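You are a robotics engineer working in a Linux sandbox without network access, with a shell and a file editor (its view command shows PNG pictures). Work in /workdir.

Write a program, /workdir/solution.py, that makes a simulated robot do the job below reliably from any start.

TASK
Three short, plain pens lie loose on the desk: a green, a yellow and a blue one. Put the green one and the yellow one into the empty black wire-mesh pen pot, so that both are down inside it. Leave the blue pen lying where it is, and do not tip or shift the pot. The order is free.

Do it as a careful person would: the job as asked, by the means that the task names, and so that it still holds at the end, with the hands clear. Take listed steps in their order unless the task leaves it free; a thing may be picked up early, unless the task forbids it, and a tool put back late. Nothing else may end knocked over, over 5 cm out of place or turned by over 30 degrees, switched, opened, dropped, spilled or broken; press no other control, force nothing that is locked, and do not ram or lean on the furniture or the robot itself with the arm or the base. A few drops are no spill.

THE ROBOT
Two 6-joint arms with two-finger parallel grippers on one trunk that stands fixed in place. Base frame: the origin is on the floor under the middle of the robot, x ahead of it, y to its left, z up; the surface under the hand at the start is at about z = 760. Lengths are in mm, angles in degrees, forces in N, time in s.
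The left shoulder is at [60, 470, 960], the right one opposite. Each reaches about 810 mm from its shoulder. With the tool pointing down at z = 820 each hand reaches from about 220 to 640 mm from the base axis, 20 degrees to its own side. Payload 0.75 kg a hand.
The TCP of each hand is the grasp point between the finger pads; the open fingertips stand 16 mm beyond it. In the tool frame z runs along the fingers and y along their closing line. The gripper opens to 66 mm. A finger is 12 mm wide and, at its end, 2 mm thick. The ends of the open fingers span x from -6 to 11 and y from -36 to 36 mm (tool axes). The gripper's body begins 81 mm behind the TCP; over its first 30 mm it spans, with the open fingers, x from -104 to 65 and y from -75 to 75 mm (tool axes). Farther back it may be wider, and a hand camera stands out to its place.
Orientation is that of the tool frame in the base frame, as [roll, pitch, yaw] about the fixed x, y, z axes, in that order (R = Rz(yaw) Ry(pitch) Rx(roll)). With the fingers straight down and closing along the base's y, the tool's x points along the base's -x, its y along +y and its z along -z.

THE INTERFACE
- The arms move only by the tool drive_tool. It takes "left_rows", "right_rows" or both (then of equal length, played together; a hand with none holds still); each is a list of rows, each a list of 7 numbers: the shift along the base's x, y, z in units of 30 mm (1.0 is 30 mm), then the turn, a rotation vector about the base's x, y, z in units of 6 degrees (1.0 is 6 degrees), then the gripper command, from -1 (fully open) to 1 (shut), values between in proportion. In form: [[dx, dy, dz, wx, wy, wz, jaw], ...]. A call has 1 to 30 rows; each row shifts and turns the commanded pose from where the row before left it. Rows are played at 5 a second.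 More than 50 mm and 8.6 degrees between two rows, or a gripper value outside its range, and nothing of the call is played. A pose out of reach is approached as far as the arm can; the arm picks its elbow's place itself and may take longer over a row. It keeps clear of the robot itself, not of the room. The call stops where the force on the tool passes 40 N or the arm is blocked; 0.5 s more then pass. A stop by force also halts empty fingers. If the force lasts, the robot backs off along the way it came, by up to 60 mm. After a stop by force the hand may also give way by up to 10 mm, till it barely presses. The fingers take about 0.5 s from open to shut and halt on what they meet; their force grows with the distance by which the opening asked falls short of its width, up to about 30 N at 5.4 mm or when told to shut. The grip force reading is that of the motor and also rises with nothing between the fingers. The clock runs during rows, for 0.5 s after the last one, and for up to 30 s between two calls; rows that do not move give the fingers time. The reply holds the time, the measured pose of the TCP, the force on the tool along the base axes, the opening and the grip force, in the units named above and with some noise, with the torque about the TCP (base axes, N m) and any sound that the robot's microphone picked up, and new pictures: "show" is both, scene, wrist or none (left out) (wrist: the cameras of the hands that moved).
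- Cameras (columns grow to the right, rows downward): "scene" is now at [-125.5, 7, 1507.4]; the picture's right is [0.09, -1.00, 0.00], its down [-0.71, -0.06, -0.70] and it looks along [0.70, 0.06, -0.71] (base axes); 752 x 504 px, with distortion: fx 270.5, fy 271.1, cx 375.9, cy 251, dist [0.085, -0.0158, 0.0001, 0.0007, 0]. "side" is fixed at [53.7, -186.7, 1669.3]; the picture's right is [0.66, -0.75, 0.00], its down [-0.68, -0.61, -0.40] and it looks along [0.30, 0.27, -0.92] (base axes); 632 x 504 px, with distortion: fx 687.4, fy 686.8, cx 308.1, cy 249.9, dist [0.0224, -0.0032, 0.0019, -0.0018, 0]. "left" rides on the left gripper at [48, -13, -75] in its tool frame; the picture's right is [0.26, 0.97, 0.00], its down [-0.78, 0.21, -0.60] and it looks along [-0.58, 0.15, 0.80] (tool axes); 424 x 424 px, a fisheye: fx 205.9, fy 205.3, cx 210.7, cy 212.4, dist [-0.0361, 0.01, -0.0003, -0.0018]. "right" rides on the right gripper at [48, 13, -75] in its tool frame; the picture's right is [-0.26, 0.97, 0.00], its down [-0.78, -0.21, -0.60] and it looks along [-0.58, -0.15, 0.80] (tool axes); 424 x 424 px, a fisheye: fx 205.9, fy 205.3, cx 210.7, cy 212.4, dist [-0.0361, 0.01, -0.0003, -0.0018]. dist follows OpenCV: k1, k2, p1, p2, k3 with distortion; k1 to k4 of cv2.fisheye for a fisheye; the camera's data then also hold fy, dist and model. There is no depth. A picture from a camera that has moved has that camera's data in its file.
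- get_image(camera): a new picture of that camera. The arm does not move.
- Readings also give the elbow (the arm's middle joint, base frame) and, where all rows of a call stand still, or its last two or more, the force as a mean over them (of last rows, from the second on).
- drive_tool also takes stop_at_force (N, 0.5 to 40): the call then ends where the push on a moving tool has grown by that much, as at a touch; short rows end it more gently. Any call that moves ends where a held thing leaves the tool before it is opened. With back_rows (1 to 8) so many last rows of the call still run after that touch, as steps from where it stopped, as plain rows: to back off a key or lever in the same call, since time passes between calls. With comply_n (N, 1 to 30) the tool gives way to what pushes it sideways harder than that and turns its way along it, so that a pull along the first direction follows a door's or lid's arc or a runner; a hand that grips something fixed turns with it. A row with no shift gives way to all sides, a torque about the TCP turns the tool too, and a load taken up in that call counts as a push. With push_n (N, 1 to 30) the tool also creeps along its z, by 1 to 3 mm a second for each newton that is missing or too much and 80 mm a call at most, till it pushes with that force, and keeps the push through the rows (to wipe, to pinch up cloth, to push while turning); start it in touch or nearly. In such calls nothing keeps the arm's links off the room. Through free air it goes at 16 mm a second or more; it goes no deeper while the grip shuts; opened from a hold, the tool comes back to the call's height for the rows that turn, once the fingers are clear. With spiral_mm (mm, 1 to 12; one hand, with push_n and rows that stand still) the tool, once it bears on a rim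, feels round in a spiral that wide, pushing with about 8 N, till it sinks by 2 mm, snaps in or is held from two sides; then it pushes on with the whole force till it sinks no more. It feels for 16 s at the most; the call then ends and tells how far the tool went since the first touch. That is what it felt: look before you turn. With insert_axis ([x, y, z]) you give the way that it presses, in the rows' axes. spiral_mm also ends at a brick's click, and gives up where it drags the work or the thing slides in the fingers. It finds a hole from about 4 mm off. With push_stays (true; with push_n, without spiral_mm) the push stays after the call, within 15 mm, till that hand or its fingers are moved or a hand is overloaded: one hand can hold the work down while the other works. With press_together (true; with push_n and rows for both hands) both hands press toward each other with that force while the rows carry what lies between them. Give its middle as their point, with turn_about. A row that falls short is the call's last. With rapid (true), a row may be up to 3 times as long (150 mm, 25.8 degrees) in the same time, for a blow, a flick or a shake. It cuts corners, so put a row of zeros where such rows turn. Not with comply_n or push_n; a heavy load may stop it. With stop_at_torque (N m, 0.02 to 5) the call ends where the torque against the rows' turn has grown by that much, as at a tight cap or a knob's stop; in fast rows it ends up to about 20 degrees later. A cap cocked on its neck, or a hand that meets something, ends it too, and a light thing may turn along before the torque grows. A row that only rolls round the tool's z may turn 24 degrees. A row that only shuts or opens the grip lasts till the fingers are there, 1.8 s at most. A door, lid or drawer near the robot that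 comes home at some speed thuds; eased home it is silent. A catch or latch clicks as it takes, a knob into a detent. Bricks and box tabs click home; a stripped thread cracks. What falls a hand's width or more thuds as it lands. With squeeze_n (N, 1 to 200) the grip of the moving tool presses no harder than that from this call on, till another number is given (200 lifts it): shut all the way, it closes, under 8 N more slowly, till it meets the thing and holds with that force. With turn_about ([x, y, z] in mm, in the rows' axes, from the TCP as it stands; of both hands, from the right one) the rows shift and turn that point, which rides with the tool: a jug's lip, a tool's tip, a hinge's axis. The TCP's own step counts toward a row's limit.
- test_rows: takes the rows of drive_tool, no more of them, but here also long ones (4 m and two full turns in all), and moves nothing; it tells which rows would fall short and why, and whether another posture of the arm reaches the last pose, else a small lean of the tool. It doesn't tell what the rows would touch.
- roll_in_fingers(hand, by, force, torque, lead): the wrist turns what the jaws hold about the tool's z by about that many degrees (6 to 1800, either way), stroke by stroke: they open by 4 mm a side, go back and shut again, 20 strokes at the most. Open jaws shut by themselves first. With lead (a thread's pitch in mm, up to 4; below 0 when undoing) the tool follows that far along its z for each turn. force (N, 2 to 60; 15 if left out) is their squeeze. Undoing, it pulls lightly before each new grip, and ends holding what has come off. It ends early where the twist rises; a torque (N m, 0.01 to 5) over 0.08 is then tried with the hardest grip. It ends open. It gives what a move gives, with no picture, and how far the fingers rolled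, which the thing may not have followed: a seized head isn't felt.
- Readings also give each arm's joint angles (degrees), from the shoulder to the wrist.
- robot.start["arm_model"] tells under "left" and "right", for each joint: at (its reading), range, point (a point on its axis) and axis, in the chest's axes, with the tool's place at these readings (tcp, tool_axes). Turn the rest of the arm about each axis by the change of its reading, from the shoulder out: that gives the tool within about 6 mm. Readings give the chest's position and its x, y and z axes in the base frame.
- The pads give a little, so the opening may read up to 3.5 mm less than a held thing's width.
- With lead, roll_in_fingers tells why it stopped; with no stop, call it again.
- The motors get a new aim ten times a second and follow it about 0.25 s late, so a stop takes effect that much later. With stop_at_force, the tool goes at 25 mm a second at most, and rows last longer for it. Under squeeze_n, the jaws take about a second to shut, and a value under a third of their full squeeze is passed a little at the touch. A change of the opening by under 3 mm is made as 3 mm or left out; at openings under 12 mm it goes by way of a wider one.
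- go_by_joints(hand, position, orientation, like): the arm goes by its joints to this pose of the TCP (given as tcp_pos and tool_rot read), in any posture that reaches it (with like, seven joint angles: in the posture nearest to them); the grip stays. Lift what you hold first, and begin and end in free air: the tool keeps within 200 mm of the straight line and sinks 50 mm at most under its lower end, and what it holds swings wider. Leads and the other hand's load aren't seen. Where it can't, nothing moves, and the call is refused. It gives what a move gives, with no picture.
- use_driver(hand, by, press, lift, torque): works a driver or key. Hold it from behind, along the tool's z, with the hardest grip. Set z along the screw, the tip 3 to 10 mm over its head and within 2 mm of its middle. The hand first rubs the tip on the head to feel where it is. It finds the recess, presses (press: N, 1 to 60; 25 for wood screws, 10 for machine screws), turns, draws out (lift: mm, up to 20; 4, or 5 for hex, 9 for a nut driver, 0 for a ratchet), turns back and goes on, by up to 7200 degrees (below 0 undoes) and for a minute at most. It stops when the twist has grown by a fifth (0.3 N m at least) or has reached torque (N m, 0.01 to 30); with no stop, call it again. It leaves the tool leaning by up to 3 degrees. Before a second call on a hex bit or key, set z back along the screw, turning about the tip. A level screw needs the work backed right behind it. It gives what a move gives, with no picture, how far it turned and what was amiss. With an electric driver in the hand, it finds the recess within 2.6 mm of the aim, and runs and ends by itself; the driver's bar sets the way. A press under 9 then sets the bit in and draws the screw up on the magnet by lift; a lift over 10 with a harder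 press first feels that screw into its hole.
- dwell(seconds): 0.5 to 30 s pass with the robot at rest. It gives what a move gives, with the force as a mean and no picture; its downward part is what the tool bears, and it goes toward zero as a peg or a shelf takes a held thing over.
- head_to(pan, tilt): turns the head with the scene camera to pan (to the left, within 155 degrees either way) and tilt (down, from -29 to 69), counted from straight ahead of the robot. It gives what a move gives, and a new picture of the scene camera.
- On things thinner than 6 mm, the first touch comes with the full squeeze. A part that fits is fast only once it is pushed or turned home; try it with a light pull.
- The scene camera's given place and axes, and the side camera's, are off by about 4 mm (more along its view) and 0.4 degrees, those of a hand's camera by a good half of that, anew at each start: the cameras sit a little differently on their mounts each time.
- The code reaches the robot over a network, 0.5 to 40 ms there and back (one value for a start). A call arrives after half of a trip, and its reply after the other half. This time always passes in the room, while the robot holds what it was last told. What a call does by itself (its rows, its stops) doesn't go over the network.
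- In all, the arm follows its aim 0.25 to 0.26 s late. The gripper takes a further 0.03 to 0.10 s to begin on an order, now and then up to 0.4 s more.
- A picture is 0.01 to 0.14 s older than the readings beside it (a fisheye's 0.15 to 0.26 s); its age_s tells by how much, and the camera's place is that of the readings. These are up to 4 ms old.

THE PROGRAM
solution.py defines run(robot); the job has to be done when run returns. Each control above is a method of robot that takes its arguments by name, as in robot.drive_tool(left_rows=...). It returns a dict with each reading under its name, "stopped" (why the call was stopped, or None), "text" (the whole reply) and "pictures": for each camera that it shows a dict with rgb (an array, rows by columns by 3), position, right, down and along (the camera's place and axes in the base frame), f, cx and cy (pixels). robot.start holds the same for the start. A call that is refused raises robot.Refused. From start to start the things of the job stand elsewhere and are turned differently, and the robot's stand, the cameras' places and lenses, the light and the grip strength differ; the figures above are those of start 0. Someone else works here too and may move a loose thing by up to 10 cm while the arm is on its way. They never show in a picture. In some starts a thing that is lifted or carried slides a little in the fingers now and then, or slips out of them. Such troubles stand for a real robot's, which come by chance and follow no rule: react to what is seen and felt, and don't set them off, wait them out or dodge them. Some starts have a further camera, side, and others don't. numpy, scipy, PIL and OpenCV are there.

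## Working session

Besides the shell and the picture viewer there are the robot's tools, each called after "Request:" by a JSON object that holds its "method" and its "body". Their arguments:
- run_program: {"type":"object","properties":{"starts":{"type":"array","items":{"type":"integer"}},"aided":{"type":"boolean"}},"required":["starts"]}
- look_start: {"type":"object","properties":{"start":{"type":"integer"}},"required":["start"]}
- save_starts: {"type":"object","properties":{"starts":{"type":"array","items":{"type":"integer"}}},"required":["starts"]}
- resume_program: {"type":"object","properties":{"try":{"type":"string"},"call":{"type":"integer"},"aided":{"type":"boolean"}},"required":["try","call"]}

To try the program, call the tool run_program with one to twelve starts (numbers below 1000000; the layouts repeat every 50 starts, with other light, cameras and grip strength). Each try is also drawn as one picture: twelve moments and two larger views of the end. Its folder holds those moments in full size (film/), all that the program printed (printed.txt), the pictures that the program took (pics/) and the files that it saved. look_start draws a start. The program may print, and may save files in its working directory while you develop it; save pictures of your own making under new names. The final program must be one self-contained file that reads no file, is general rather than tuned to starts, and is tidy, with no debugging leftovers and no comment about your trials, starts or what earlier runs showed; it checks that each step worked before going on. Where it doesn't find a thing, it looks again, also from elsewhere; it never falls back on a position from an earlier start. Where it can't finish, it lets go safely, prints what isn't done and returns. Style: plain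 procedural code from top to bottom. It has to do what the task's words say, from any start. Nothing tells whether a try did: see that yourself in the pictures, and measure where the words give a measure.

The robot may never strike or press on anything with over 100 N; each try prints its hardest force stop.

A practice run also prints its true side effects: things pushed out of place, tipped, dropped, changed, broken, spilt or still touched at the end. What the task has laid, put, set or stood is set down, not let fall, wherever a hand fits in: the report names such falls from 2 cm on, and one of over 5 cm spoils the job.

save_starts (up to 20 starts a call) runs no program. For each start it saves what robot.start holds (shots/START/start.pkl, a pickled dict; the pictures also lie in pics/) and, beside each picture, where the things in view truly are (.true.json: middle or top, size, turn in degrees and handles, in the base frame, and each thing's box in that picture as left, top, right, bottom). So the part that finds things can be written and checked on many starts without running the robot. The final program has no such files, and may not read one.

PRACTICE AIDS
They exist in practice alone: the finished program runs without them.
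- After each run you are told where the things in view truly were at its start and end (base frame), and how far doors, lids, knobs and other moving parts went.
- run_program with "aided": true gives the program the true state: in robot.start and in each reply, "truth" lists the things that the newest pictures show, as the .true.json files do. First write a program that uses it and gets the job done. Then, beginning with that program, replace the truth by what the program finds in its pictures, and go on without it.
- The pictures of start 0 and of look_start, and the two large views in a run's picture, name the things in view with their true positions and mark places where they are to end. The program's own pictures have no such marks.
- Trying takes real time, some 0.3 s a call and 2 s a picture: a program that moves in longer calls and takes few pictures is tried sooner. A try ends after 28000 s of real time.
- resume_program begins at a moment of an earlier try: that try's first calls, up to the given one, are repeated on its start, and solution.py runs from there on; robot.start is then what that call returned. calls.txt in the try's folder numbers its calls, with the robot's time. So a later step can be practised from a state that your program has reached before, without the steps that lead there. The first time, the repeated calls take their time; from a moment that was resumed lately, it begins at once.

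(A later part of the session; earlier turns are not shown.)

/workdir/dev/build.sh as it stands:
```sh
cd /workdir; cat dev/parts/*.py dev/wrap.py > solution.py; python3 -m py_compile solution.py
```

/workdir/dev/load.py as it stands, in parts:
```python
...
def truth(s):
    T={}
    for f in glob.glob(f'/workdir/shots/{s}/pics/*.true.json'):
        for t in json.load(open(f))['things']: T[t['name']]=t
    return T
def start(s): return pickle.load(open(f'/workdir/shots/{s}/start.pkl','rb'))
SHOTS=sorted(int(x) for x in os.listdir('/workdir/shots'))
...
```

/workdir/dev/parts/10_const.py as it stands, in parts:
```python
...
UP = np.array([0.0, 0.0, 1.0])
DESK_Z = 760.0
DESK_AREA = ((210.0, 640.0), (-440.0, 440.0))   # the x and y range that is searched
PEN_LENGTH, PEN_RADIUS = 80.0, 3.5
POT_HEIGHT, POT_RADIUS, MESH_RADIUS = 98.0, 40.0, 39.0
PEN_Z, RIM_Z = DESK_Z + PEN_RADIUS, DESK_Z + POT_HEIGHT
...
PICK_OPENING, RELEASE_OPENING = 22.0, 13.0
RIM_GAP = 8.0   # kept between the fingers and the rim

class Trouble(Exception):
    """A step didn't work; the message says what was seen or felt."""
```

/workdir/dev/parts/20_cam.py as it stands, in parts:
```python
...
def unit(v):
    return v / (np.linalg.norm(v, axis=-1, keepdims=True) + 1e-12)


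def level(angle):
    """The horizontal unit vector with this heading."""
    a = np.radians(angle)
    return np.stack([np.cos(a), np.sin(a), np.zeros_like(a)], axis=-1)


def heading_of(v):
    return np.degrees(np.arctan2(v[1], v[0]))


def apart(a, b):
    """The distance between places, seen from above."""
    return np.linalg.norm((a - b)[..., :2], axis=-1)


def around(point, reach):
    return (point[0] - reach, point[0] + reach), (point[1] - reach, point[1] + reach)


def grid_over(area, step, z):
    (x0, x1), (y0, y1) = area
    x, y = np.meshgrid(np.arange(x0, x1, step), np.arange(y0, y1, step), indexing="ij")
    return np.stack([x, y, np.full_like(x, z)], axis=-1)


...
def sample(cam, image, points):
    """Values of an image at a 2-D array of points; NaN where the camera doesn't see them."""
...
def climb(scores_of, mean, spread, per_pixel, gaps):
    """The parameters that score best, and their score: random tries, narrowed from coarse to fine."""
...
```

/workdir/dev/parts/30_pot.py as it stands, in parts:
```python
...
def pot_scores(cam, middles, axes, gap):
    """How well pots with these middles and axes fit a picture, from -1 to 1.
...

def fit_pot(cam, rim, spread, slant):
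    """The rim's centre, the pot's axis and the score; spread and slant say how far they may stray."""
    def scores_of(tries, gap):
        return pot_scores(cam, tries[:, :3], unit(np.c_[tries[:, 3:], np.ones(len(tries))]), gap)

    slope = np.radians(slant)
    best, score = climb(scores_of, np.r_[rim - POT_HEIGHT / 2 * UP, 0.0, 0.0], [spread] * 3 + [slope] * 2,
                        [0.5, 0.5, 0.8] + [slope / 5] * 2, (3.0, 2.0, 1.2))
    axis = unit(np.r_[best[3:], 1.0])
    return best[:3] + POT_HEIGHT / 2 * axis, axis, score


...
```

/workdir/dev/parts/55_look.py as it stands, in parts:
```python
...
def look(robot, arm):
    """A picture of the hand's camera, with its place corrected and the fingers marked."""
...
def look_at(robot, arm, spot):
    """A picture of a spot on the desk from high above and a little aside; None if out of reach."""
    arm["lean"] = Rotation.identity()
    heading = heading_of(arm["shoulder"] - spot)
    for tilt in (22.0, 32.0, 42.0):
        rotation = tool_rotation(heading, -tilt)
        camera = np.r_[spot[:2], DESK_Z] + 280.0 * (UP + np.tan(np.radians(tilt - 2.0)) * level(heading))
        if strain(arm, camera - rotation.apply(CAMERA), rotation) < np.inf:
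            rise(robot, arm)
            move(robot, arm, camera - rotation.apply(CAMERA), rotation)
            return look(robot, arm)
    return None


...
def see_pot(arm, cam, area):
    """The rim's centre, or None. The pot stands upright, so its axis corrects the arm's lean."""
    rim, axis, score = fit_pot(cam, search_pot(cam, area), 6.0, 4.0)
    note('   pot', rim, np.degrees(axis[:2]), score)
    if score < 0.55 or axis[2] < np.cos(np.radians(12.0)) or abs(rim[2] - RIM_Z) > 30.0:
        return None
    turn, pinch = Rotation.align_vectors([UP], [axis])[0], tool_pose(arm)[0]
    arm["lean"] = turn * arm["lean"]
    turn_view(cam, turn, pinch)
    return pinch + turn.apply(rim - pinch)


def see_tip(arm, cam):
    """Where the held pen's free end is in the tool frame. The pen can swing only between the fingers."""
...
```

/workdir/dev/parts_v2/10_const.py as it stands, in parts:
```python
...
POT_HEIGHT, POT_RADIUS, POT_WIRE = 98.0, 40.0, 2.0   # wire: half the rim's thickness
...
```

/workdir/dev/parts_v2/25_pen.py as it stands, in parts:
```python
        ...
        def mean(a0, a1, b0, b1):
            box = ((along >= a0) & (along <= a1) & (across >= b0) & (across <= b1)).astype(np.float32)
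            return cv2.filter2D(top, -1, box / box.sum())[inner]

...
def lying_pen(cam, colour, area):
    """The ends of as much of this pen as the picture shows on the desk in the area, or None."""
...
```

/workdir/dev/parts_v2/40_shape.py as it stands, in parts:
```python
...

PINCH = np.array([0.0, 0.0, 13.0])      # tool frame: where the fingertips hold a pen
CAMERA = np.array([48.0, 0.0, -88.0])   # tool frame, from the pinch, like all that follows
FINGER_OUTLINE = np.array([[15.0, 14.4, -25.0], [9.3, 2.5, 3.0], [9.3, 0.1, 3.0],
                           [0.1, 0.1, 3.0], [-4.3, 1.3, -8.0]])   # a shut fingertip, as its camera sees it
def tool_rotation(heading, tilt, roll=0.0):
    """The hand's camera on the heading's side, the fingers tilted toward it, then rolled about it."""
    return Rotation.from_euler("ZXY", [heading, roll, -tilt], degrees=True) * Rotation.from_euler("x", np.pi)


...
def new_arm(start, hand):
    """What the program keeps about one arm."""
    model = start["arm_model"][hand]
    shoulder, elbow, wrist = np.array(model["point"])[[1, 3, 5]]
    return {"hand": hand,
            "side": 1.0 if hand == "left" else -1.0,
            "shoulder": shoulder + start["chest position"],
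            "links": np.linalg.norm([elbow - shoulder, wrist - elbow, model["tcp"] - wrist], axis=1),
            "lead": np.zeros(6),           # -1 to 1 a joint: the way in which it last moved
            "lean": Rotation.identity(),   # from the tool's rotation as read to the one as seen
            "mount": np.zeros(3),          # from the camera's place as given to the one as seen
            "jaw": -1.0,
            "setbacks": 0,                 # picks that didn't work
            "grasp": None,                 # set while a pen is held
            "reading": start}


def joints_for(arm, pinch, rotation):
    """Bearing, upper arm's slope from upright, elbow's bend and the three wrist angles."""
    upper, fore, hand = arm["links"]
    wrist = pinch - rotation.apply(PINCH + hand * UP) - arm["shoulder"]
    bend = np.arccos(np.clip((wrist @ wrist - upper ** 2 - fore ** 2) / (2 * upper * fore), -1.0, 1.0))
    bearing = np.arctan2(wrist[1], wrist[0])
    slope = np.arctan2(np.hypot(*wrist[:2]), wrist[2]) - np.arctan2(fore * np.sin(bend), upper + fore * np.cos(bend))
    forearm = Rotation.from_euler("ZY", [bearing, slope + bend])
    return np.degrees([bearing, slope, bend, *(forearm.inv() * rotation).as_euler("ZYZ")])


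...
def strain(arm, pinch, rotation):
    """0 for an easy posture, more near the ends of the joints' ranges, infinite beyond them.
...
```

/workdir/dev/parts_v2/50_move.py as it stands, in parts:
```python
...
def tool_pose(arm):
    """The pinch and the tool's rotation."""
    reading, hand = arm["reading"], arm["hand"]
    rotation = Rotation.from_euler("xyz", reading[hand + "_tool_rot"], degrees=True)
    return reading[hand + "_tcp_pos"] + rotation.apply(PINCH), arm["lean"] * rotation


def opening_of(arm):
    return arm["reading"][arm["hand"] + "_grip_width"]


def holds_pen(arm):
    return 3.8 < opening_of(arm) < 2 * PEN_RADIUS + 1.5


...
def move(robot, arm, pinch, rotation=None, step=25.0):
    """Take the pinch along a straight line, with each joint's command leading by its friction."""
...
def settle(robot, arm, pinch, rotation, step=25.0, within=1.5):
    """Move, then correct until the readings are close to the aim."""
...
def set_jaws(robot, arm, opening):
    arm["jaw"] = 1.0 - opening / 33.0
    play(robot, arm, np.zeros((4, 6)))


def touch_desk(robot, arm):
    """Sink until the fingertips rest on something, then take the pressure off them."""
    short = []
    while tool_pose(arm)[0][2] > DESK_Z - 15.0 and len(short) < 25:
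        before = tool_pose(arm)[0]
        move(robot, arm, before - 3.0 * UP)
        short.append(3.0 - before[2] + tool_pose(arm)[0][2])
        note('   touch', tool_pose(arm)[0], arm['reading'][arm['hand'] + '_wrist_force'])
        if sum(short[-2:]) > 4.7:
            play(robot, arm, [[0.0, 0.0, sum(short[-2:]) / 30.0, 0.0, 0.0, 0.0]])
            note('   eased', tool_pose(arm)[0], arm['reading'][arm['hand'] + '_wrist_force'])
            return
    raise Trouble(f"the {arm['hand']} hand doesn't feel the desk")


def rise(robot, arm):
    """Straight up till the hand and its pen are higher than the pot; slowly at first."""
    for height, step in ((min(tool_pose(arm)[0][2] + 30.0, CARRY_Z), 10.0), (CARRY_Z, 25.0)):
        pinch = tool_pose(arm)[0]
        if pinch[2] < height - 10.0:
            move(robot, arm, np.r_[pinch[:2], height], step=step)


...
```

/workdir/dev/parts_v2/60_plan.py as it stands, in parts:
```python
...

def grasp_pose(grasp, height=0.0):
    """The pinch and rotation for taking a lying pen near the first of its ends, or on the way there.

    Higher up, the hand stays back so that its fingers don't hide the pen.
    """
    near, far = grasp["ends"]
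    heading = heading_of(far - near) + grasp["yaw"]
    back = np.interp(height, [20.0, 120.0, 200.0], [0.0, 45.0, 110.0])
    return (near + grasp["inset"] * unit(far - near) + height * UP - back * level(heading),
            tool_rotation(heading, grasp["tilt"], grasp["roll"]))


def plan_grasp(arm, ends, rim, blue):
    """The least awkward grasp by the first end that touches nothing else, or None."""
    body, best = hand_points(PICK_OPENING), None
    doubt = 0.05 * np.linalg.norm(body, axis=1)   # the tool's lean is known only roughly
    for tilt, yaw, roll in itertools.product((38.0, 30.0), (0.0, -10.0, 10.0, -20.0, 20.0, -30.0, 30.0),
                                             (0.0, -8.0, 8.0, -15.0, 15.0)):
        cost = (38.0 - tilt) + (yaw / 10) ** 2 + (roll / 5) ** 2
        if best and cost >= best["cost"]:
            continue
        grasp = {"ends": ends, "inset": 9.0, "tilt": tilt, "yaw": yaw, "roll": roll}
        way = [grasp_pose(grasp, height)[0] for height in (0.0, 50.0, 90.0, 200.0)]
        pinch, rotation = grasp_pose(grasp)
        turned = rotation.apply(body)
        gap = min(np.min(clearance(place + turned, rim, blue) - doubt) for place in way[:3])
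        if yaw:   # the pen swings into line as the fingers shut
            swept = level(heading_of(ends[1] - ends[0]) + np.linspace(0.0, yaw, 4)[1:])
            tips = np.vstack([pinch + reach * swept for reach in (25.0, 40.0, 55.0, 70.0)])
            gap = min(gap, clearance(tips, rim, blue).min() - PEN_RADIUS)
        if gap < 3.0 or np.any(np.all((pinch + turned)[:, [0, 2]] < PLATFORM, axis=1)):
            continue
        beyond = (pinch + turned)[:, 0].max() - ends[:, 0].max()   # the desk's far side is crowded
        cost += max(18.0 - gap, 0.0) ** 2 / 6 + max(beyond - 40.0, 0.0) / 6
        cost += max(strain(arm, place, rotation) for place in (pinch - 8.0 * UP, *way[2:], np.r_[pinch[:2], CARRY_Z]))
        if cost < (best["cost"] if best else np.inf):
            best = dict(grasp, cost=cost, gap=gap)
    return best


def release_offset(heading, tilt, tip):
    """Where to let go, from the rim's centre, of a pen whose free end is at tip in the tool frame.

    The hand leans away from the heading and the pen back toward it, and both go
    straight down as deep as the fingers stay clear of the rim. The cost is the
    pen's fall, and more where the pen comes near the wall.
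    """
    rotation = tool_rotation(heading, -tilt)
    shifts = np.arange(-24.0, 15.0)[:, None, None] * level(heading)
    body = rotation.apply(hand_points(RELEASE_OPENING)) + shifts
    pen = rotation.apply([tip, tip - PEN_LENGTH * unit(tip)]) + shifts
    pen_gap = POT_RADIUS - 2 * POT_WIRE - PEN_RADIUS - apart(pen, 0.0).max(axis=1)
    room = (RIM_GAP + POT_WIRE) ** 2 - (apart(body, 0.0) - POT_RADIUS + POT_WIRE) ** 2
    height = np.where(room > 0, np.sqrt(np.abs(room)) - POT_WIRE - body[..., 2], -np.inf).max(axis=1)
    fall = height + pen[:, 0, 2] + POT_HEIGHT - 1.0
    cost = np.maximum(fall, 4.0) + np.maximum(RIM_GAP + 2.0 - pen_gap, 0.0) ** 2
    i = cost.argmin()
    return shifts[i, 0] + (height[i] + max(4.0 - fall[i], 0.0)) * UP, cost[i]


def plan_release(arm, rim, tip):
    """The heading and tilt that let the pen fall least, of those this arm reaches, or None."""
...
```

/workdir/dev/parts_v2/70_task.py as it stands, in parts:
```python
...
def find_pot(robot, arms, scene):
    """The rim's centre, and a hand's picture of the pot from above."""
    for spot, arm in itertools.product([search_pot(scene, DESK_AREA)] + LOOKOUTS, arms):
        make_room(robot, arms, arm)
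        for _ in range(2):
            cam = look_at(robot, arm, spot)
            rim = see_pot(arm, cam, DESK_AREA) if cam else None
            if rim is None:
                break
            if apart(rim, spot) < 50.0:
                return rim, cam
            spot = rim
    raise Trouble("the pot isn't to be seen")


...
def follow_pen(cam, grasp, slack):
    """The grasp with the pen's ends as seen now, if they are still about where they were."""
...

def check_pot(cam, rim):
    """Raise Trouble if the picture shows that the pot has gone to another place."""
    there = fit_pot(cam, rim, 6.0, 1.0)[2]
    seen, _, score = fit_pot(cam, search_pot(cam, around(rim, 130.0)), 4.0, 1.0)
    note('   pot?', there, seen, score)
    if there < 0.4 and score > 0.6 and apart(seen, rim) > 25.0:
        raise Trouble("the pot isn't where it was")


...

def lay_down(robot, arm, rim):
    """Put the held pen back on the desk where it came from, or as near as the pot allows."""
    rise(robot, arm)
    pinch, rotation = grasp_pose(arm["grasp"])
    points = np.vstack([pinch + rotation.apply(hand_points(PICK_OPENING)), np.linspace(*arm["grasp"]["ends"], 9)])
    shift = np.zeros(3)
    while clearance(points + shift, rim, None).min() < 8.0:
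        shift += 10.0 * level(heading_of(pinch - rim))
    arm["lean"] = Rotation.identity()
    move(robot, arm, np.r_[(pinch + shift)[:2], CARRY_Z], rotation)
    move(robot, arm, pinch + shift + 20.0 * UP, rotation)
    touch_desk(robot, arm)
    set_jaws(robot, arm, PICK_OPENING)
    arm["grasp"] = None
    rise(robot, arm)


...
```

```bash
cd /workdir && python3 - <<'E'
def sub(p,*pairs):
    p='dev/parts/'+p; s=open(p).read()
    for a,b in pairs:
        assert s.count(a)==1,(p,a,s.count(a)); s=s.replace(a,b)
    open(p,'w').write(s)
s=open('dev/parts/30_pot.py').read()
s=s[:s.index('def fit_pot')]+'''def fit_pot(cam, middle, slant):
    """The rim's centre, the pot's axis and the score; slant says how far the axis may stray."""
    def scores_of(tries, gap):
        return pot_scores(cam, tries[:, :3], unit(np.c_[tries[:, 3:], np.ones(len(tries))]), gap)

    slope = np.radians(slant)
    best, score = climb(scores_of, np.r_[middle, 0.0, 0.0], [6.0] * 3 + [slope] * 2,
                        [0.5, 0.5, 0.8] + [slope / 5] * 2, (3.0, 2.0, 1.2))
    axis = unit(np.r_[best[3:], 1.0])
    stands = axis[2] > np.cos(np.radians(10.0)) and abs(best[2] - middle[2]) < 30.0
    return best[:3] + POT_HEIGHT / 2 * axis, axis, score if stands else 0.0


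def search_pot(cam, area, slant):
    """The best of the fits that begin at the likeliest places in the area."""
    middles = grid_over(area, 5.0, DESK_Z + POT_HEIGHT / 2).reshape(-1, 3)
    distance = np.linalg.norm(middles.mean(axis=0) - cam["position"])
    gap = float(np.clip(4.0 * cam["f"] / distance, 1.3, 4.0))
    scores = np.concatenate([pot_scores(cam, part, np.tile(UP, (len(part), 1)), gap)
                             for part in np.array_split(middles, len(middles) // 3000 + 1)])
    fits = []
    for _ in range(3):
        middle = middles[scores.argmax()]
        scores[apart(middles, middle) < 20.0] = -1.0
        fits.append(fit_pot(cam, middle, slant))
    return max(fits, key=lambda fit: fit[2])


def pot_in_view(cam, rim):
    """Whether a pot in this place would show nearly whole in a hand's picture."""
    hoops = rim + POT_RADIUS * level(np.arange(0.0, 360.0, 18.0)) - np.array([0.0, POT_HEIGHT])[:, None, None] * UP
    return np.mean(sample(cam, cam["fingers"].astype(np.float32), hoops) == 0.0) > 0.9
'''
open('dev/parts/30_pot.py','w').write(s)
sub('55_look.py',
('''    arm["lean"] = Rotation.identity()
    heading = heading_of(arm["shoulder"] - spot)''','''    heading = heading_of(arm["shoulder"] - spot)'''),
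('''        camera = np.r_[spot[:2], DESK_Z] + 280.0 * (UP + np.tan(np.radians(tilt - 2.0)) * level(heading))
        if strain(arm, camera - rotation.apply(CAMERA), rotation) < np.inf:
            rise(robot, arm)
            move(robot, arm, camera - rotation.apply(CAMERA), rotation)
''','''        camera = np.r_[spot[:2], DESK_Z] + 280.0 * (UP + np.tan(np.radians(tilt - 2.0)) * level(heading))
        pinch = camera - rotation.apply(arm["camera"])
        if strain(arm, pinch, rotation) < np.inf:
            rise(robot, arm)
            move(robot, arm, pinch, rotation)
'''),
('''    rim, axis, score = fit_pot(cam, search_pot(cam, area), 6.0, 4.0)
''','''    rim, axis, score = search_pot(cam, area, 4.0)
'''),
('''    if score < 0.55 or axis[2] < np.cos(np.radians(12.0)) or abs(rim[2] - RIM_Z) > 30.0:''','''    if score < 0.52:'''))
sub('40_shape.py',
('''PINCH = np.array([0.0, 0.0, 13.0])      # tool frame: where the fingertips hold a pen
CAMERA = np.array([48.0, 0.0, -88.0])   # tool frame, from the pinch, like all that follows
''','''# Where the fingertips hold a pen, in the tool frame. The hand's shape is counted from there.
PINCH = np.array([0.0, 0.0, 13.0])
'''),
('''    return {"hand": hand,
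            "side": 1.0 if hand == "left" else -1.0,
''','''    side = 1.0 if hand == "left" else -1.0
    return {"hand": hand,
            "side": side,
            "camera": np.array([48.0, -13.0 * side, -75.0]) - PINCH,
'''))
sub('50_move.py',
('''        arm["lean"] = Rotation.identity()
''',''),
('''def touch_desk(robot, arm):
    """Sink until the fingertips rest on something, then take the pressure off them."""
    short = []
''','''def touch_desk(robot, arm):
    """Sink along the line of sight until the fingertips rest on something, then ease off."""
    way, short = sight_line(arm, tool_pose(arm)[1]), []
'''),
('before - 3.0 * UP','before - 3.0 * way'))
sub('40_shape.py',('''def joints_for(''','''def sight_line(arm, rotation):
    """The step from the pinch toward the hand's camera that gains 1 mm of height."""
    way = rotation.apply(arm["camera"])
    return way / way[2]


def joints_for('''))
sub('60_plan.py',
('''def grasp_pose(grasp, height=0.0):
    """The pinch and rotation for taking a lying pen near the first of its ends, or on the way there.

    Higher up, the hand stays back so that its fingers don't hide the pen.
    """
    near, far = grasp["ends"]
    heading = heading_of(far - near) + grasp["yaw"]
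    back = np.interp(height, [20.0, 120.0, 200.0], [0.0, 45.0, 110.0])
    return (near + grasp["inset"] * unit(far - near) + height * UP - back * level(heading),
            tool_rotation(heading, grasp["tilt"], grasp["roll"]))
''','''def grasp_pose(arm, grasp, height=0.0):
    """The pinch and rotation for taking a lying pen near the first of its ends, or on the way there.

    The last stretch follows the camera's line of sight, so the pen shows between the
    fingertips. Higher up, the hand stays back so that its fingers don't hide the pen.
    """
    near, far = grasp["ends"]
    heading = heading_of(far - near) + grasp["yaw"]
    rotation = tool_rotation(heading, grasp["tilt"], grasp["roll"])
    low, back = min(height, 60.0), np.interp(height, [20.0, 60.0, 120.0, 200.0], [0.0, 22.0, 48.0, 100.0])
    way = low * sight_line(arm, rotation) + (height - low) * UP - back * level(heading)
    return near + grasp["inset"] * unit(far - near) + way, rotation
'''),
('''grasp_pose(grasp, height)[0] for height in (0.0, 50.0, 90.0, 200.0)]''','''grasp_pose(arm, grasp, height)[0] for height in (0.0, 30.0, 60.0, 90.0, 200.0)]'''),
('pinch, rotation = grasp_pose(grasp)','pinch, rotation = grasp_pose(arm, grasp)'),
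('for place in way[:3])','for place in way[:4])'),
('*way[2:]','*way[3:]'),
('''    pen_gap = POT_RADIUS - 2 * POT_WIRE - PEN_RADIUS - apart(pen, 0.0).max(axis=1)
    room = (RIM_GAP + POT_WIRE) ** 2 - (apart(body, 0.0) - POT_RADIUS + POT_WIRE) ** 2
    height = np.where(room > 0, np.sqrt(np.abs(room)) - POT_WIRE - body[..., 2], -np.inf).max(axis=1)
''','''    pen_gap = MESH_RADIUS - PEN_RADIUS - apart(pen, 0.0).max(axis=1)
    room = RIM_GAP ** 2 - (apart(body, 0.0) - MESH_RADIUS) ** 2
    height = np.where(room > 0, np.sqrt(np.abs(room)) - body[..., 2], -np.inf).max(axis=1)
'''),
('np.maximum(RIM_GAP + 2.0 - pen_gap, 0.0)','np.maximum(RIM_GAP + 3.0 - pen_gap, 0.0)'),
('''        arm["lean"] = Rotation.identity()
''',''))
sub('10_const.py',('RIM_GAP = 8.0   # kept between the fingers and the rim','RIM_GAP = 9.0   # kept between the fingers and the middle of the rim'))
s=open('dev/parts/70_task.py').read()
a=s.index('def check_pot'); b=s.index('def lay_down')
s=s[:a]+'''def follow_pot(arm, cam, rim, slack):
    """The rim's centre as seen now, if the pot is still about where it was."""
    seen = see_pot(arm, cam, around(rim, 130.0))
    if seen is None and not pot_in_view(cam, rim):
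        return rim
    if seen is None or apart(seen, rim) > slack:
        raise Trouble("the pot isn't seen where it was")
    return seen


def pick(robot, arm, grasp, rim):
    """Come down on the pen step by step, watching it and the pot, and lift it."""
    rise(robot, arm)
    set_jaws(robot, arm, PICK_OPENING)
    move(robot, arm, *grasp_pose(arm, grasp, 200.0))
    cam = look(robot, arm)
    rim = follow_pot(arm, cam, rim, 60.0)
    grasp = follow_pen(cam, grasp, 60.0)
    again = plan_grasp(arm, grasp["ends"], rim, lying_pen(cam, "blue", around(grasp["ends"][0], 150.0)))
    if again is None:
        raise Trouble(f"there is no room to take the {grasp['colour']} pen")
    grasp.update(again)
    note('again', {k: v for k, v in grasp.items() if k != 'ends'})
    for height, slack in ((120.0, 30.0), (60.0, 20.0), (20.0, 15.0)):
        move(robot, arm, *grasp_pose(arm, grasp, height))
        cam = look(robot, arm)
        note('pick', height, tool_pose(arm)[0] - grasp_pose(arm, grasp, height)[0])
        if height > 20.0:
            rim = follow_pot(arm, cam, rim, slack)
        grasp = follow_pen(cam, grasp, slack)
    settle(robot, arm, *grasp_pose(arm, grasp, 12.0), within=2.5)
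    touch_desk(robot, arm)
    arm["grasp"] = grasp
    set_jaws(robot, arm, 0.0)
    note('shut', tool_pose(arm)[0] - grasp_pose(arm, grasp)[0], grasp['inset'], opening_of(arm), arm['reading'][arm['hand'] + '_wrist_force'])
    if not holds_pen(arm):
        raise Trouble(f"the fingers have missed the {grasp['colour']} pen")
    rise(robot, arm)


def put(robot, arm, rim):
    """Lower the held pen into the pot step by step, watching both, and let go at the bottom."""
    cam = look_at(robot, arm, rim) or look(robot, arm)
    tip = see_tip(arm, cam)
    rim = follow_pot(arm, cam, rim, 50.0)
    plan = plan_release(arm, rim, tip)
    if plan is None:
        lay_down(robot, arm, rim)
        raise Trouble(f"the {arm['hand']} hand doesn't reach into the pot")
    note('release', plan)
    rotation = tool_rotation(plan["heading"], -plan["tilt"])
    offset = release_offset(plan["heading"], plan["tilt"], tip)[0]
    for height, step in ((95.0, 25.0), (55.0, 12.0), (22.0, 12.0)):
        settle(robot, arm, rim + np.r_[offset[:2], max(height, offset[2] + 10.0)], rotation, step, 2.0)
        cam = look(robot, arm)
        seen = see_pot(arm, cam, around(rim, 30.0))
        note('put', height, seen)
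        if seen is None or np.linalg.norm(seen - rim) > 15.0:
            raise Trouble("the pot isn't seen where it was")
        rim = seen
        if height > 50.0:
            offset, cost = release_offset(plan["heading"], plan["tilt"], see_tip(arm, cam))
            note('   offset', offset, cost)
            if cost > plan["fall"] + 12.0:
                raise Trouble("the pen has slid in the fingers")
    settle(robot, arm, rim + offset, rotation, 6.0)
    note('down', tool_pose(arm)[0] - rim - offset, *search_pot(look(robot, arm), around(rim, 20.0), 0.0)[::2])
    set_jaws(robot, arm, RELEASE_OPENING)
    arm["grasp"] = None
    rise(robot, arm)


'''+s[b:]
s=s.replace('[search_pot(scene, DESK_AREA)]','[search_pot(scene, DESK_AREA, 0.0)[0]]').replace('''    arm["lean"] = Rotation.identity()
''','').replace('grasp_pose(arm["grasp"])','grasp_pose(arm, arm["grasp"])').replace('pinch + shift + 20.0 * UP','pinch + shift + 20.0 * sight_line(arm, rotation)')
open('dev/parts/70_task.py','w').write(s)
E
sh dev/build.sh; cat > dev/t_scene.py <<'E'
exec(open('/workdir/dev/load.py').read())
def note(*a): pass
for s in SHOTS:
    cam=dict(start(s)['pictures']['scene']); T=np.array(truth(s)['pen pot']['centre'])
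    r,a,sc=search_pot(cam,DESK_AREA,0.0); print(s,(r-T-49*UP).round(),round(sc,2),end='; ',flush=True)
E
python3 dev/t_scene.py; python3 dev/t_when.py 020_start1 | cut -c1-400 | grep -n "pot\|==" | head
```

```text
0 [  5.   1. -11.] 0.5; 1 [ 13.  -5. -18.] 0.45; 2 [2. 3. 3.] 0.59; 3 [7. 3. 5.] 0.58; 4 [15.  3. -0.] 0.55; 5 [23. -5. -3.] 0.54; 6 [ 12.   6. -13.] 0.61; 7 [-4. -4. -8.] 0.7; 8 [ 2.  3. -5.] 0.64; 9 [ 1. -2. -0.] 0.61; 10 [ 6. -1. -1.] 0.57; 11 [ 8. -3. -6.] 0.44; 12 [12. -1. -5.] 0.6; 13 [ 4. -3. -8.] 0.55; 14 [ 22.  -5. -16.] 0.46; 15 [11.  5. -5.] 0.55; 16 [ 3. -2.  1.] 0.61; 17 [ 2. -1.  3.] 0.66; 18 [ 3. -2. -2.] 0.62; 19 [ 4. -5.  2.] 0.64; 50 [-1.  8. -0.] 0.64; 51 [  9.  15. -10.] 0.45; 52 [-6. -6.  6.] 0.57; 53 [ 6.  6. -2.] 0.49; 54 [ 1.  7. -4.] 0.71; 55 [ 5.  4. -5.] 0.47; 56 [-8.  3. -9.] 0.66; 57 [ 0.  5. -8.] 0.55; 58 [ 9. -4. -7.] 0.56; 59 [5. 2. 2.] 0.54; 60 [ 7. -2. -5.] 0.53; 61 [-1.  6. -4.] 0.58; 62 [10. -4. -8.] 0.6; 63 [ 1. -4. -4.] 0.65; 64 [  6.   3. -16.] 0.62; 65 [-2.  3.  0.] 0.74; 66 [ 7. -8. -8.] 0.53; 67 [ 1.  2. -4.] 0.64; 68 [ 6.  6. -1.] 0.59; 69 [  4.   1. -11.] 0.46; 100 [ 3.  1. -9.] 0.6; 101 [-4. -7. -2.] 0.45; 102 [ 1. -4. -3.] 0.61; 103 [-10.   2.  -2.] 0.64; 104 [ -5.   2. -10.] 0.72; 105 [ 3. -3.  8.] 0.65; 106 [ 4. 13. -2.] 0.48; 107 [-8.  3. -3.] 0.65; 108 [-2.  1.  6.] 0.56; 109 [ 8.  1. -2.] 0.45; 110 [ 5.  8. -2.] 0.61; 111 [ 13.   5. -10.] 0.39; 112 [  3.  -8. -12.] 0.57; 113 [ 4. -4. -7.] 0.54; 114 [-1. -1. -4.] 0.66; 115 [-2.  1. -2.] 0.67; 116 [ 9. -3. -2.] 0.57; 117 [15.  2. -3.] 0.41; 118 [ 2. -1.  6.] 0.47; 119 [1. 7. 1.] 0.52; 1:== 020_start1
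4: 0 start pen pot [400. -19. 809.   0.] 28.0 [760.0, 858.0]
6: 0 start blue mini pen [400. 220. 763.  90.] -110.0 [760.0, 767.0]   note mount;   note mount;   note ROUND;   note    pot;   note    inside;   note    inside;   note    pot;   note    pen;   note    pen;   note option;   note    pot;   note    pen;   note    pen;   note again;   note pick;   note    pen;   note    pot?;   note pick;   note    pen;   note    pot?;   note pick;   note    pen;   not
11: 41 drive_tool green mini pen [383. -55. 947.  31.] 140.0 [910.0, 983.0]   note    tip;   note    pot;   note release;
24: 59 drive_tool green mini pen [403. -23. 785.  60.] 150.0 [761.0, 808.0]   note ROUND;   note    pot;   note    inside;   note    inside;   note    pot;   note    pen;   note    pen;   note option;   note    pot;   note    pen;   note    pen;   note again;   note pick;   note    pen;   note    pot?;   note pick;   note    pen;   note    pot?;   note pick;   note    pen;   note    touch;   note    
26: 88 drive_tool yellow mini pen [375. 160. 763.  90.] 24.0 [759.0, 768.0]   note STOPPED;   note TROUBLE;   note ROUND;   note    pot;   note    inside;   note    inside;   note    pot;   note    pen;   note    pen;   note option;   note    pot;   note    pen;   note    pen;   note again;   note pick;   note    pen;   note    pot?;   note pick;   note    pen;   note    pot?;   note pick;   note    
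31: 123 drive_tool yellow mini pen [362.  40. 943.  22.] -77.0 [905.0, 982.0]   note    tip;   note    pot;   note release;
43: 138 drive_tool pen pot [399. -17. 809.   0.] 28.0 [760.0, 858.0]
45: 140 drive_tool pen pot [398. -17. 809.   0.] 28.0 [760.0, 858.0]
48: 141 drive_tool pen pot [395. -14. 809.   0.] 27.0 [760.0, 858.0]
```

Request:
{"method": "run_program", "body": {"starts": [1,2,5,4,7,9], "aided": true}}

```text
start 1: the program ran to its end; ended at 242 s after 132 calls; force stops 0; side effects: none; picture: runs/021_start1/film.png
truly, at the start (base frame, mm): green mini pen middle [400.0, -120.0, 763.0], turned -70.0 degrees; pen pot middle [400.0, -19.0, 809.0], turned 28.0 degrees; yellow mini pen middle [400.0, 120.0, 763.0], turned -110.0 degrees; blue mini pen middle [400.0, 220.0, 763.0], turned -110.0 degrees; floral pocket mirror middle [541.0, -145.0, 765.0], turned -130.0 degrees; cream note card middle [540.0, 190.0, 761.0], turned -90.0 degrees; paste brush middle [323.0, 400.0, 765.0], turned -90.0 degrees; lemon print bag clip lever middle [577.0, -268.0, 781.0], turned to -0.0 degrees (shut 0.0, open 20.0); order pad middle [585.0, 40.0, 764.0], turned -86.0 degrees; paper flower middle [590.0, 285.0, 760.0], turned -80.0 degrees; ink pad lid middle [534.0, 380.0, 775.0], turned to -0.0 degrees (shut 0.0, open 178.0); ink pad middle [534.0, 380.0, 767.0], turned -90.0 degrees; long marker cap middle [571.0, -368.0, 775.0], turned 83.0 degrees; green note card middle [640.0, 190.0, 761.0], turned -90.0 degrees; floral click pen middle [616.0, -306.0, 774.0], turned 85.0 degrees; mint sticky note pad middle [654.0, -217.0, 774.0], turned -85.0 degrees
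truly, at the end (base frame, mm): green mini pen middle [394.0, -13.0, 786.0], turned 6.0 degrees; pen pot middle [400.0, -19.0, 809.0], turned 28.0 degrees; yellow mini pen middle [400.0, -18.0, 783.0], turned 33.0 degrees; paste brush middle [323.0, 400.0, 765.0], turned -90.0 degrees; blue mini pen middle [400.0, 220.0, 763.0], turned -110.0 degrees; ink pad lid middle [534.0, 380.0, 775.0], turned to -0.0 degrees (shut 0.0, open 178.0); ink pad middle [534.0, 380.0, 767.0], turned -90.0 degrees; long marker cap middle [571.0, -368.0, 775.0], turned 83.0 degrees; lemon print bag clip lever middle [577.0, -268.0, 781.0], turned to -0.0 degrees (shut 0.0, open 20.0); grey floral bag clip lever middle [570.0, -232.0, 781.0], turned to -0.0 degrees (shut 0.0, open 20.0); cream note card middle [540.0, 190.0, 761.0], turned -90.0 degrees; rubber stamp middle [550.0, 490.0, 799.0], turned -90.0 degrees; paper flower middle [590.0, 285.0, 760.0], turned -80.0 degrees; lilac crystal pen middle [605.0, -352.0, 774.0], turned 85.0 degrees; teal highlighter middle [629.0, -320.0, 776.0], turned 82.0 degrees; white pencil middle [625.0, -363.0, 774.0], turned 83.0 degrees
truly, parts that move: lemon print bag clip lever turns from 0 (shut) to 20 (open) degrees: -0 at the start, -0 to -0 on the way, -0 at the end; ink pad lid turns from 0 (shut) to 178 (open) degrees: -0 at the start, -0 to -0 on the way, -0 at the end; correction tape supply reel turns from 0 (shut) to 360 (open) degrees: -0 at the start, -0 to -0 on the way, -0 at the end; grey floral bag clip lever turns from 0 (shut) to 20 (open) degrees: -0 at the start, -0 to -0 on the way, -0 at the end; blue pocket notebook cover turns from 0 (shut) to 175 (open) degrees: -0 at the start, -0 to -0 on the way, -0 at the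 end
Looking again: the right arm stopped: stopped in row 6 (right hand): the held thing left the tool; the commanded pose is now the measured one.
Done: the green and the yellow pen are in the pot.

start 2: the program ran to its end; ended at 236 s after 127 calls; force stops 0; side effects: none; picture: runs/021_start2/film.png
truly, at the start (base frame, mm): green mini pen middle [450.0, -120.0, 763.0], turned -70.0 degrees; pen pot middle [387.0, 57.0, 809.0], turned 92.0 degrees; yellow mini pen middle [450.0, 120.0, 763.0], turned -110.0 degrees; blue mini pen middle [450.0, 220.0, 763.0], turned -110.0 degrees; paste brush middle [373.0, 400.0, 765.0], turned -90.0 degrees; floral pocket mirror middle [591.0, -145.0, 765.0], turned -130.0 degrees; cream note card middle [590.0, 190.0, 761.0], turned -90.0 degrees; lemon print bag clip lever middle [627.0, -268.0, 781.0], turned to -0.0 degrees (shut 0.0, open 20.0); lemon print bag clip middle [630.0, -267.0, 775.0], turned -69.0 degrees; order pad middle [635.0, 40.0, 764.0], turned -86.0 degrees; ink pad lid middle [584.0, 380.0, 775.0], turned to -0.0 degrees (shut 0.0, open 178.0); ink pad middle [584.0, 380.0, 767.0], turned -90.0 degrees; paper flower middle [640.0, 285.0, 760.0], turned -80.0 degrees; pink flower magnet middle [688.0, -202.0, 783.0], turned -90.0 degrees
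truly, at the end (base frame, mm): green mini pen middle [387.0, 56.0, 783.0], turned 148.0 degrees; pen pot middle [387.0, 57.0, 809.0], turned 92.0 degrees; yellow mini pen middle [381.0, 51.0, 786.0], turned 32.0 degrees; paste brush middle [373.0, 400.0, 765.0], turned -90.0 degrees; blue mini pen middle [450.0, 220.0, 763.0], turned -110.0 degrees; ink pad lid middle [584.0, 380.0, 775.0], turned to -0.0 degrees (shut 0.0, open 178.0); ink pad middle [584.0, 380.0, 767.0], turned -90.0 degrees; long marker cap middle [621.0, -368.0, 775.0], turned 83.0 degrees; lemon print bag clip lever middle [627.0, -268.0, 781.0], turned to -0.0 degrees (shut 0.0, open 20.0); grey floral bag clip lever middle [620.0, -232.0, 781.0], turned to -0.0 degrees (shut 0.0, open 20.0); rubber stamp middle [600.0, 490.0, 799.0], turned -90.0 degrees; cream note card middle [590.0, 190.0, 761.0], turned -90.0 degrees; paper flower middle [640.0, 285.0, 760.0], turned -80.0 degrees; lilac crystal pen middle [655.0, -352.0, 774.0], turned 85.0 degrees; floral pocket mirror middle [591.0, -145.0, 765.0], turned -130.0 degrees; white pencil middle [675.0, -363.0, 774.0], turned 83.0 degrees
truly, parts that move: lemon print bag clip lever turns from 0 (shut) to 20 (open) degrees: -0 at the start, -0 to -0 on the way, -0 at the end; ink pad lid turns from 0 (shut) to 178 (open) degrees: -0 at the start, -0 to -0 on the way, -0 at the end; grey floral bag clip lever turns from 0 (shut) to 20 (open) degrees: -0 at the start, -0 to -0 on the way, -0 at the end; correction tape supply reel turns from 0 (shut) to 360 (open) degrees: -0 at the start, -0 to -0 on the way, -0 at the end; top left drawer cabinet drawer slides from 0 (shut) to 315 (open) mm: 0 at the start, 0 to 0 on the way, 0 at the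 end
Looking again: the pot isn't seen where it was.
Looking again: the pot isn't seen where it was.
Done: the green and the yellow pen are in the pot.

start 5: the program ran to its end; ended at 194 s after 108 calls; force stops 0; side effects: none; picture: runs/021_start5/film.png
truly, at the start (base frame, mm): green mini pen middle [450.0, -70.0, 763.0], turned -70.0 degrees; pen pot middle [399.0, 99.0, 809.0], turned 75.0 degrees; yellow mini pen middle [450.0, 170.0, 763.0], turned -110.0 degrees; blue mini pen middle [450.0, 270.0, 763.0], turned -110.0 degrees; floral pocket mirror middle [591.0, -95.0, 765.0], turned -130.0 degrees; lemon print bag clip lever middle [627.0, -218.0, 781.0], turned to -0.0 degrees (shut 0.0, open 20.0); paste brush middle [373.0, 450.0, 765.0], turned -90.0 degrees; yellow flower magnet middle [686.0, -176.0, 783.0], turned -90.0 degrees; cream note card middle [590.0, 240.0, 761.0], turned -90.0 degrees; floral click pen middle [666.0, -256.0, 774.0], turned 85.0 degrees
truly, at the end (base frame, mm): green mini pen middle [399.0, 99.0, 783.0], turned 133.0 degrees; pen pot middle [399.0, 99.0, 809.0], turned 75.0 degrees; yellow mini pen middle [405.0, 109.0, 788.0], turned -143.0 degrees; paste brush middle [373.0, 450.0, 765.0], turned -90.0 degrees; blue mini pen middle [450.0, 270.0, 763.0], turned -110.0 degrees; ink pad lid middle [584.0, 430.0, 775.0], turned to -0.0 degrees (shut 0.0, open 178.0); ink pad middle [584.0, 430.0, 767.0], turned -90.0 degrees; cream note card middle [590.0, 240.0, 761.0], turned -90.0 degrees; lemon print bag clip lever middle [627.0, -218.0, 781.0], turned to -0.0 degrees (shut 0.0, open 20.0); paper flower middle [640.0, 335.0, 760.0], turned -80.0 degrees; grey floral bag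 clip lever middle [620.0, -182.0, 781.0], turned to -0.0 degrees (shut 0.0, open 20.0); lilac crystal pen middle [655.0, -302.0, 774.0], turned 85.0 degrees; rubber stamp middle [600.0, 540.0, 799.0], turned -90.0 degrees; white pencil middle [675.0, -313.0, 774.0], turned 83.0 degrees; teal highlighter middle [679.0, -270.0, 776.0], turned 82.0 degrees; floral click pen middle [666.0, -256.0, 774.0], turned 85.0 degrees
truly, parts that move: lemon print bag clip lever turns from 0 (shut) to 20 (open) degrees: -0 at the start, -0 to -0 on the way, -0 at the end; ink pad lid turns from 0 (shut) to 178 (open) degrees: -0 at the start, -0 to -0 on the way, -0 at the end; correction tape supply reel turns from 0 (shut) to 360 (open) degrees: -0 at the start, -0 to -0 on the way, -0 at the end; grey floral bag clip lever turns from 0 (shut) to 20 (open) degrees: -0 at the start, -0 to -0 on the way, -0 at the end; top left drawer cabinet drawer slides from 0 (shut) to 315 (open) mm: 0 at the start, 0 to 0 on the way, 0 at the end
Done: the green and the yellow pen are in the pot.

start 4: the program ran to its end; ended at 567 s after 243 calls; force stops 0; side effects: none; picture: runs/021_start4/film.png
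truly, at the start (base frame, mm): green mini pen middle [400.0, -120.0, 763.0], turned -70.0 degrees; pen pot middle [453.0, -34.0, 809.0], turned -92.0 degrees; yellow mini pen middle [400.0, 120.0, 763.0], turned -110.0 degrees; blue mini pen middle [400.0, 220.0, 763.0], turned -110.0 degrees; floral pocket mirror middle [541.0, -145.0, 765.0], turned -130.0 degrees; cream note card middle [540.0, 190.0, 761.0], turned -90.0 degrees; order pad middle [585.0, 40.0, 764.0], turned -86.0 degrees; lemon print bag clip lever middle [577.0, -268.0, 781.0], turned to -0.0 degrees (shut 0.0, open 20.0); paste brush middle [323.0, 400.0, 765.0], turned -90.0 degrees; paper flower middle [590.0, 285.0, 760.0], turned -80.0 degrees; green note card middle [640.0, 190.0, 761.0], turned -90.0 degrees; long marker cap middle [571.0, -368.0, 775.0], turned 83.0 degrees; mint sticky note pad middle [654.0, -217.0, 774.0], turned -85.0 degrees; ink pad lid middle [534.0, 380.0, 775.0], turned to -0.0 degrees (shut 0.0, open 178.0); floral click pen middle [616.0, -306.0, 774.0], turned 85.0 degrees; ink pad middle [534.0, 380.0, 767.0], turned -90.0 degrees
truly, at the end (base frame, mm): green mini pen middle [451.0, -32.0, 785.0], turned 151.0 degrees; pen pot middle [453.0, -34.0, 809.0], turned -92.0 degrees; yellow mini pen middle [391.0, 121.0, 763.0], turned -102.0 degrees; paste brush middle [323.0, 400.0, 765.0], turned -90.0 degrees; blue mini pen middle [400.0, 220.0, 763.0], turned -110.0 degrees; ink pad lid middle [534.0, 380.0, 775.0], turned to -0.0 degrees (shut 0.0, open 178.0); ink pad middle [534.0, 380.0, 767.0], turned -90.0 degrees; lemon print bag clip lever middle [577.0, -268.0, 781.0], turned to -0.0 degrees (shut 0.0, open 20.0); grey floral bag clip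 lever middle [570.0, -232.0, 781.0], turned to -0.0 degrees (shut 0.0, open 20.0); cream note card middle [540.0, 190.0, 761.0], turned -90.0 degrees; rubber stamp middle [550.0, 490.0, 799.0], turned -90.0 degrees; lilac crystal pen middle [605.0, -352.0, 774.0], turned 85.0 degrees; paper flower middle [590.0, 285.0, 760.0], turned -80.0 degrees; floral pocket mirror middle [541.0, -145.0, 765.0], turned -130.0 degrees; teal highlighter middle [629.0, -320.0, 776.0], turned 82.0 degrees; white pencil middle [625.0, -363.0, 774.0], turned 83.0 degrees
truly, parts that move: lemon print bag clip lever turns from 0 (shut) to 20 (open) degrees: -0 at the start, -0 to -0 on the way, -0 at the end; ink pad lid turns from 0 (shut) to 178 (open) degrees: -0 at the start, -0 to -0 on the way, -0 at the end; correction tape supply reel turns from 0 (shut) to 360 (open) degrees: -0 at the start, -0 to -0 on the way, -0 at the end; blue pocket notebook cover turns from 0 (shut) to 175 (open) degrees: -0 at the start, -0 to -0 on the way, -0 at the end; grey floral bag clip lever turns from 0 (shut) to 20 (open) degrees: -0 at the start, -0 to -0 on the way, -0 at the end
Looking again: the pot isn't seen where it was.
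Looking again: the pot isn't seen where it was.
Looking again: the yellow pen isn't seen where it was.
Looking again: the yellow pen isn't seen where it was.
Looking again: the yellow pen isn't seen where it was.
Looking again: the yellow pen isn't seen where it was.
Looking again: the yellow pen isn't seen where it was.
Looking again: the yellow pen isn't seen where it was.
Looking again: the yellow pen isn't seen where it was.
Looking again: the yellow pen isn't seen where it was.
Looking again: the left arm stopped: stopped in row 6 (left hand): the held thing left the tool; the commanded pose is now the measured one.
Not done: the yellow pen isn't seen in the pot.

start 7: the program ran to its end; ended at 217 s after 114 calls; force stops 0; side effects: none; picture: runs/021_start7/film.png
truly, at the start (base frame, mm): green mini pen middle [400.0, -120.0, 763.0], turned -70.0 degrees; pen pot middle [340.0, 28.0, 809.0], turned 39.0 degrees; yellow mini pen middle [400.0, 120.0, 763.0], turned -110.0 degrees; blue mini pen middle [400.0, 220.0, 763.0], turned -110.0 degrees; floral pocket mirror middle [541.0, -145.0, 765.0], turned -130.0 degrees; cream note card middle [540.0, 190.0, 761.0], turned -90.0 degrees; grey floral bag clip lever middle [570.0, -232.0, 781.0], turned to -0.0 degrees (shut 0.0, open 20.0); grey floral bag clip middle [572.0, -230.0, 775.0], turned -55.0 degrees; lemon print bag clip lever middle [577.0, -268.0, 781.0], turned to -0.0 degrees (shut 0.0, open 20.0); paste brush middle [323.0, 400.0, 765.0], turned -90.0 degrees; order pad middle [585.0, 40.0, 764.0], turned -86.0 degrees; lemon print bag clip middle [580.0, -267.0, 775.0], turned -69.0 degrees; pink flower magnet middle [638.0, -202.0, 783.0], turned -90.0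 degrees; yellow flower magnet middle [636.0, -226.0, 783.0], turned -90.0 degrees; paper flower middle [590.0, 285.0, 760.0], turned -80.0 degrees; ink pad lid middle [534.0, 380.0, 775.0], turned to -0.0 degrees (shut 0.0, open 178.0)
truly, at the end (base frame, mm): green mini pen middle [341.0, 27.0, 784.0], turned 150.0 degrees; pen pot middle [340.0, 28.0, 809.0], turned 39.0 degrees; yellow mini pen middle [335.0, 25.0, 787.0], turned 157.0 degrees; paste brush middle [323.0, 400.0, 765.0], turned -90.0 degrees; blue mini pen middle [400.0, 220.0, 763.0], turned -110.0 degrees; ink pad lid middle [534.0, 380.0, 775.0], turned to -0.0 degrees (shut 0.0, open 178.0); ink pad middle [534.0, 380.0, 767.0], turned -90.0 degrees; long marker cap middle [571.0, -368.0, 775.0], turned 83.0 degrees; lemon print bag clip lever middle [577.0, -268.0, 781.0], turned to -0.0 degrees (shut 0.0, open 20.0); grey floral bag clip lever middle [570.0, -232.0, 781.0], turned to -0.0 degrees (shut 0.0, open 20.0); lemon print bag clip middle [580.0, -267.0, 775.0], turned -69.0 degrees; cream note card middle [540.0, 190.0, 761.0], turned -90.0 degrees; rubber stamp middle [550.0, 490.0, 799.0], turned -90.0 degrees; grey floral bag clip middle [572.0, -230.0, 775.0], turned -55.0 degrees; paper flower middle [590.0, 285.0, 760.0], turned -80.0 degrees; lilac crystal pen middle [605.0, -352.0, 774.0], turned 85.0 degrees
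truly, parts that move: grey floral bag clip lever turns from 0 (shut) to 20 (open) degrees: -0 at the start, -0 to -0 on the way, -0 at the end; lemon print bag clip lever turns from 0 (shut) to 20 (open) degrees: -0 at the start, -0 to -0 on the way, -0 at the end; ink pad lid turns from 0 (shut) to 178 (open) degrees: -0 at the start, -0 to -0 on the way, -0 at the end
Looking again: the pot isn't seen where it was.
Done: the green and the yellow pen are in the pot.

start 9: the program ran to its end; ended at 200 s after 114 calls; force stops 0; side effects: none; picture: runs/021_start9/film.png
truly, at the start (base frame, mm): green mini pen middle [400.0, -120.0, 763.0], turned -70.0 degrees; pen pot middle [377.0, 28.0, 809.0], turned 159.0 degrees; yellow mini pen middle [400.0, 120.0, 763.0], turned -110.0 degrees; blue mini pen middle [400.0, 220.0, 763.0], turned -110.0 degrees; paste brush middle [323.0, 400.0, 765.0], turned -90.0 degrees; cream note card middle [540.0, 190.0, 761.0], turned -90.0 degrees; floral pocket mirror middle [541.0, -145.0, 765.0], turned -130.0 degrees; grey floral bag clip lever middle [569.0, -232.0, 781.0], turned to -0.0 degrees (shut 0.0, open 20.0); grey floral bag clip middle [571.0, -230.0, 775.0], turned -55.0 degrees
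truly, at the end (base frame, mm): green mini pen middle [379.0, 26.0, 785.0], turned 134.0 degrees; pen pot middle [377.0, 28.0, 809.0], turned 159.0 degrees; yellow mini pen middle [371.0, 21.0, 786.0], turned 141.0 degrees; paste brush middle [323.0, 400.0, 765.0], turned -90.0 degrees; blue mini pen middle [400.0, 220.0, 763.0], turned -110.0 degrees; ink pad lid middle [534.0, 380.0, 775.0], turned to -0.0 degrees (shut 0.0, open 178.0); long marker cap middle [571.0, -368.0, 775.0], turned 83.0 degrees; ink pad middle [534.0, 380.0, 767.0], turned -90.0 degrees; lemon print bag clip lever middle [577.0, -268.0, 781.0], turned to -0.0 degrees (shut 0.0, open 20.0); grey floral bag clip lever middle [569.0, -232.0, 781.0], turned to -0.0 degrees (shut 0.0, open 20.0); lemon print bag clip middle [580.0, -267.0, 775.0], turned -69.0 degrees; grey floral bag clip middle [571.0, -230.0, 775.0], turned -55.0 degrees; lilac crystal pen middle [605.0, -352.0, 774.0], turned 85.0 degrees; cream note card middle [540.0, 190.0, 761.0], turned -90.0 degrees; rubber stamp middle [550.0, 490.0, 799.0], turned -90.0 degrees; white pencil middle [625.0, -363.0, 774.0], turned 83.0 degrees
truly, parts that move: grey floral bag clip lever turns from 0 (shut) to 20 (open) degrees: -0 at the start, -0 to -0 on the way, -0 at the end; ink pad lid turns from 0 (shut) to 178 (open) degrees: -0 at the start, -0 to -0 on the way, -0 at the end; lemon print bag clip lever turns from 0 (shut) to 20 (open) degrees: -0 at the start, -0 to -0 on the way, -0 at the end
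Done: the green and the yellow pen are in the pot.
```

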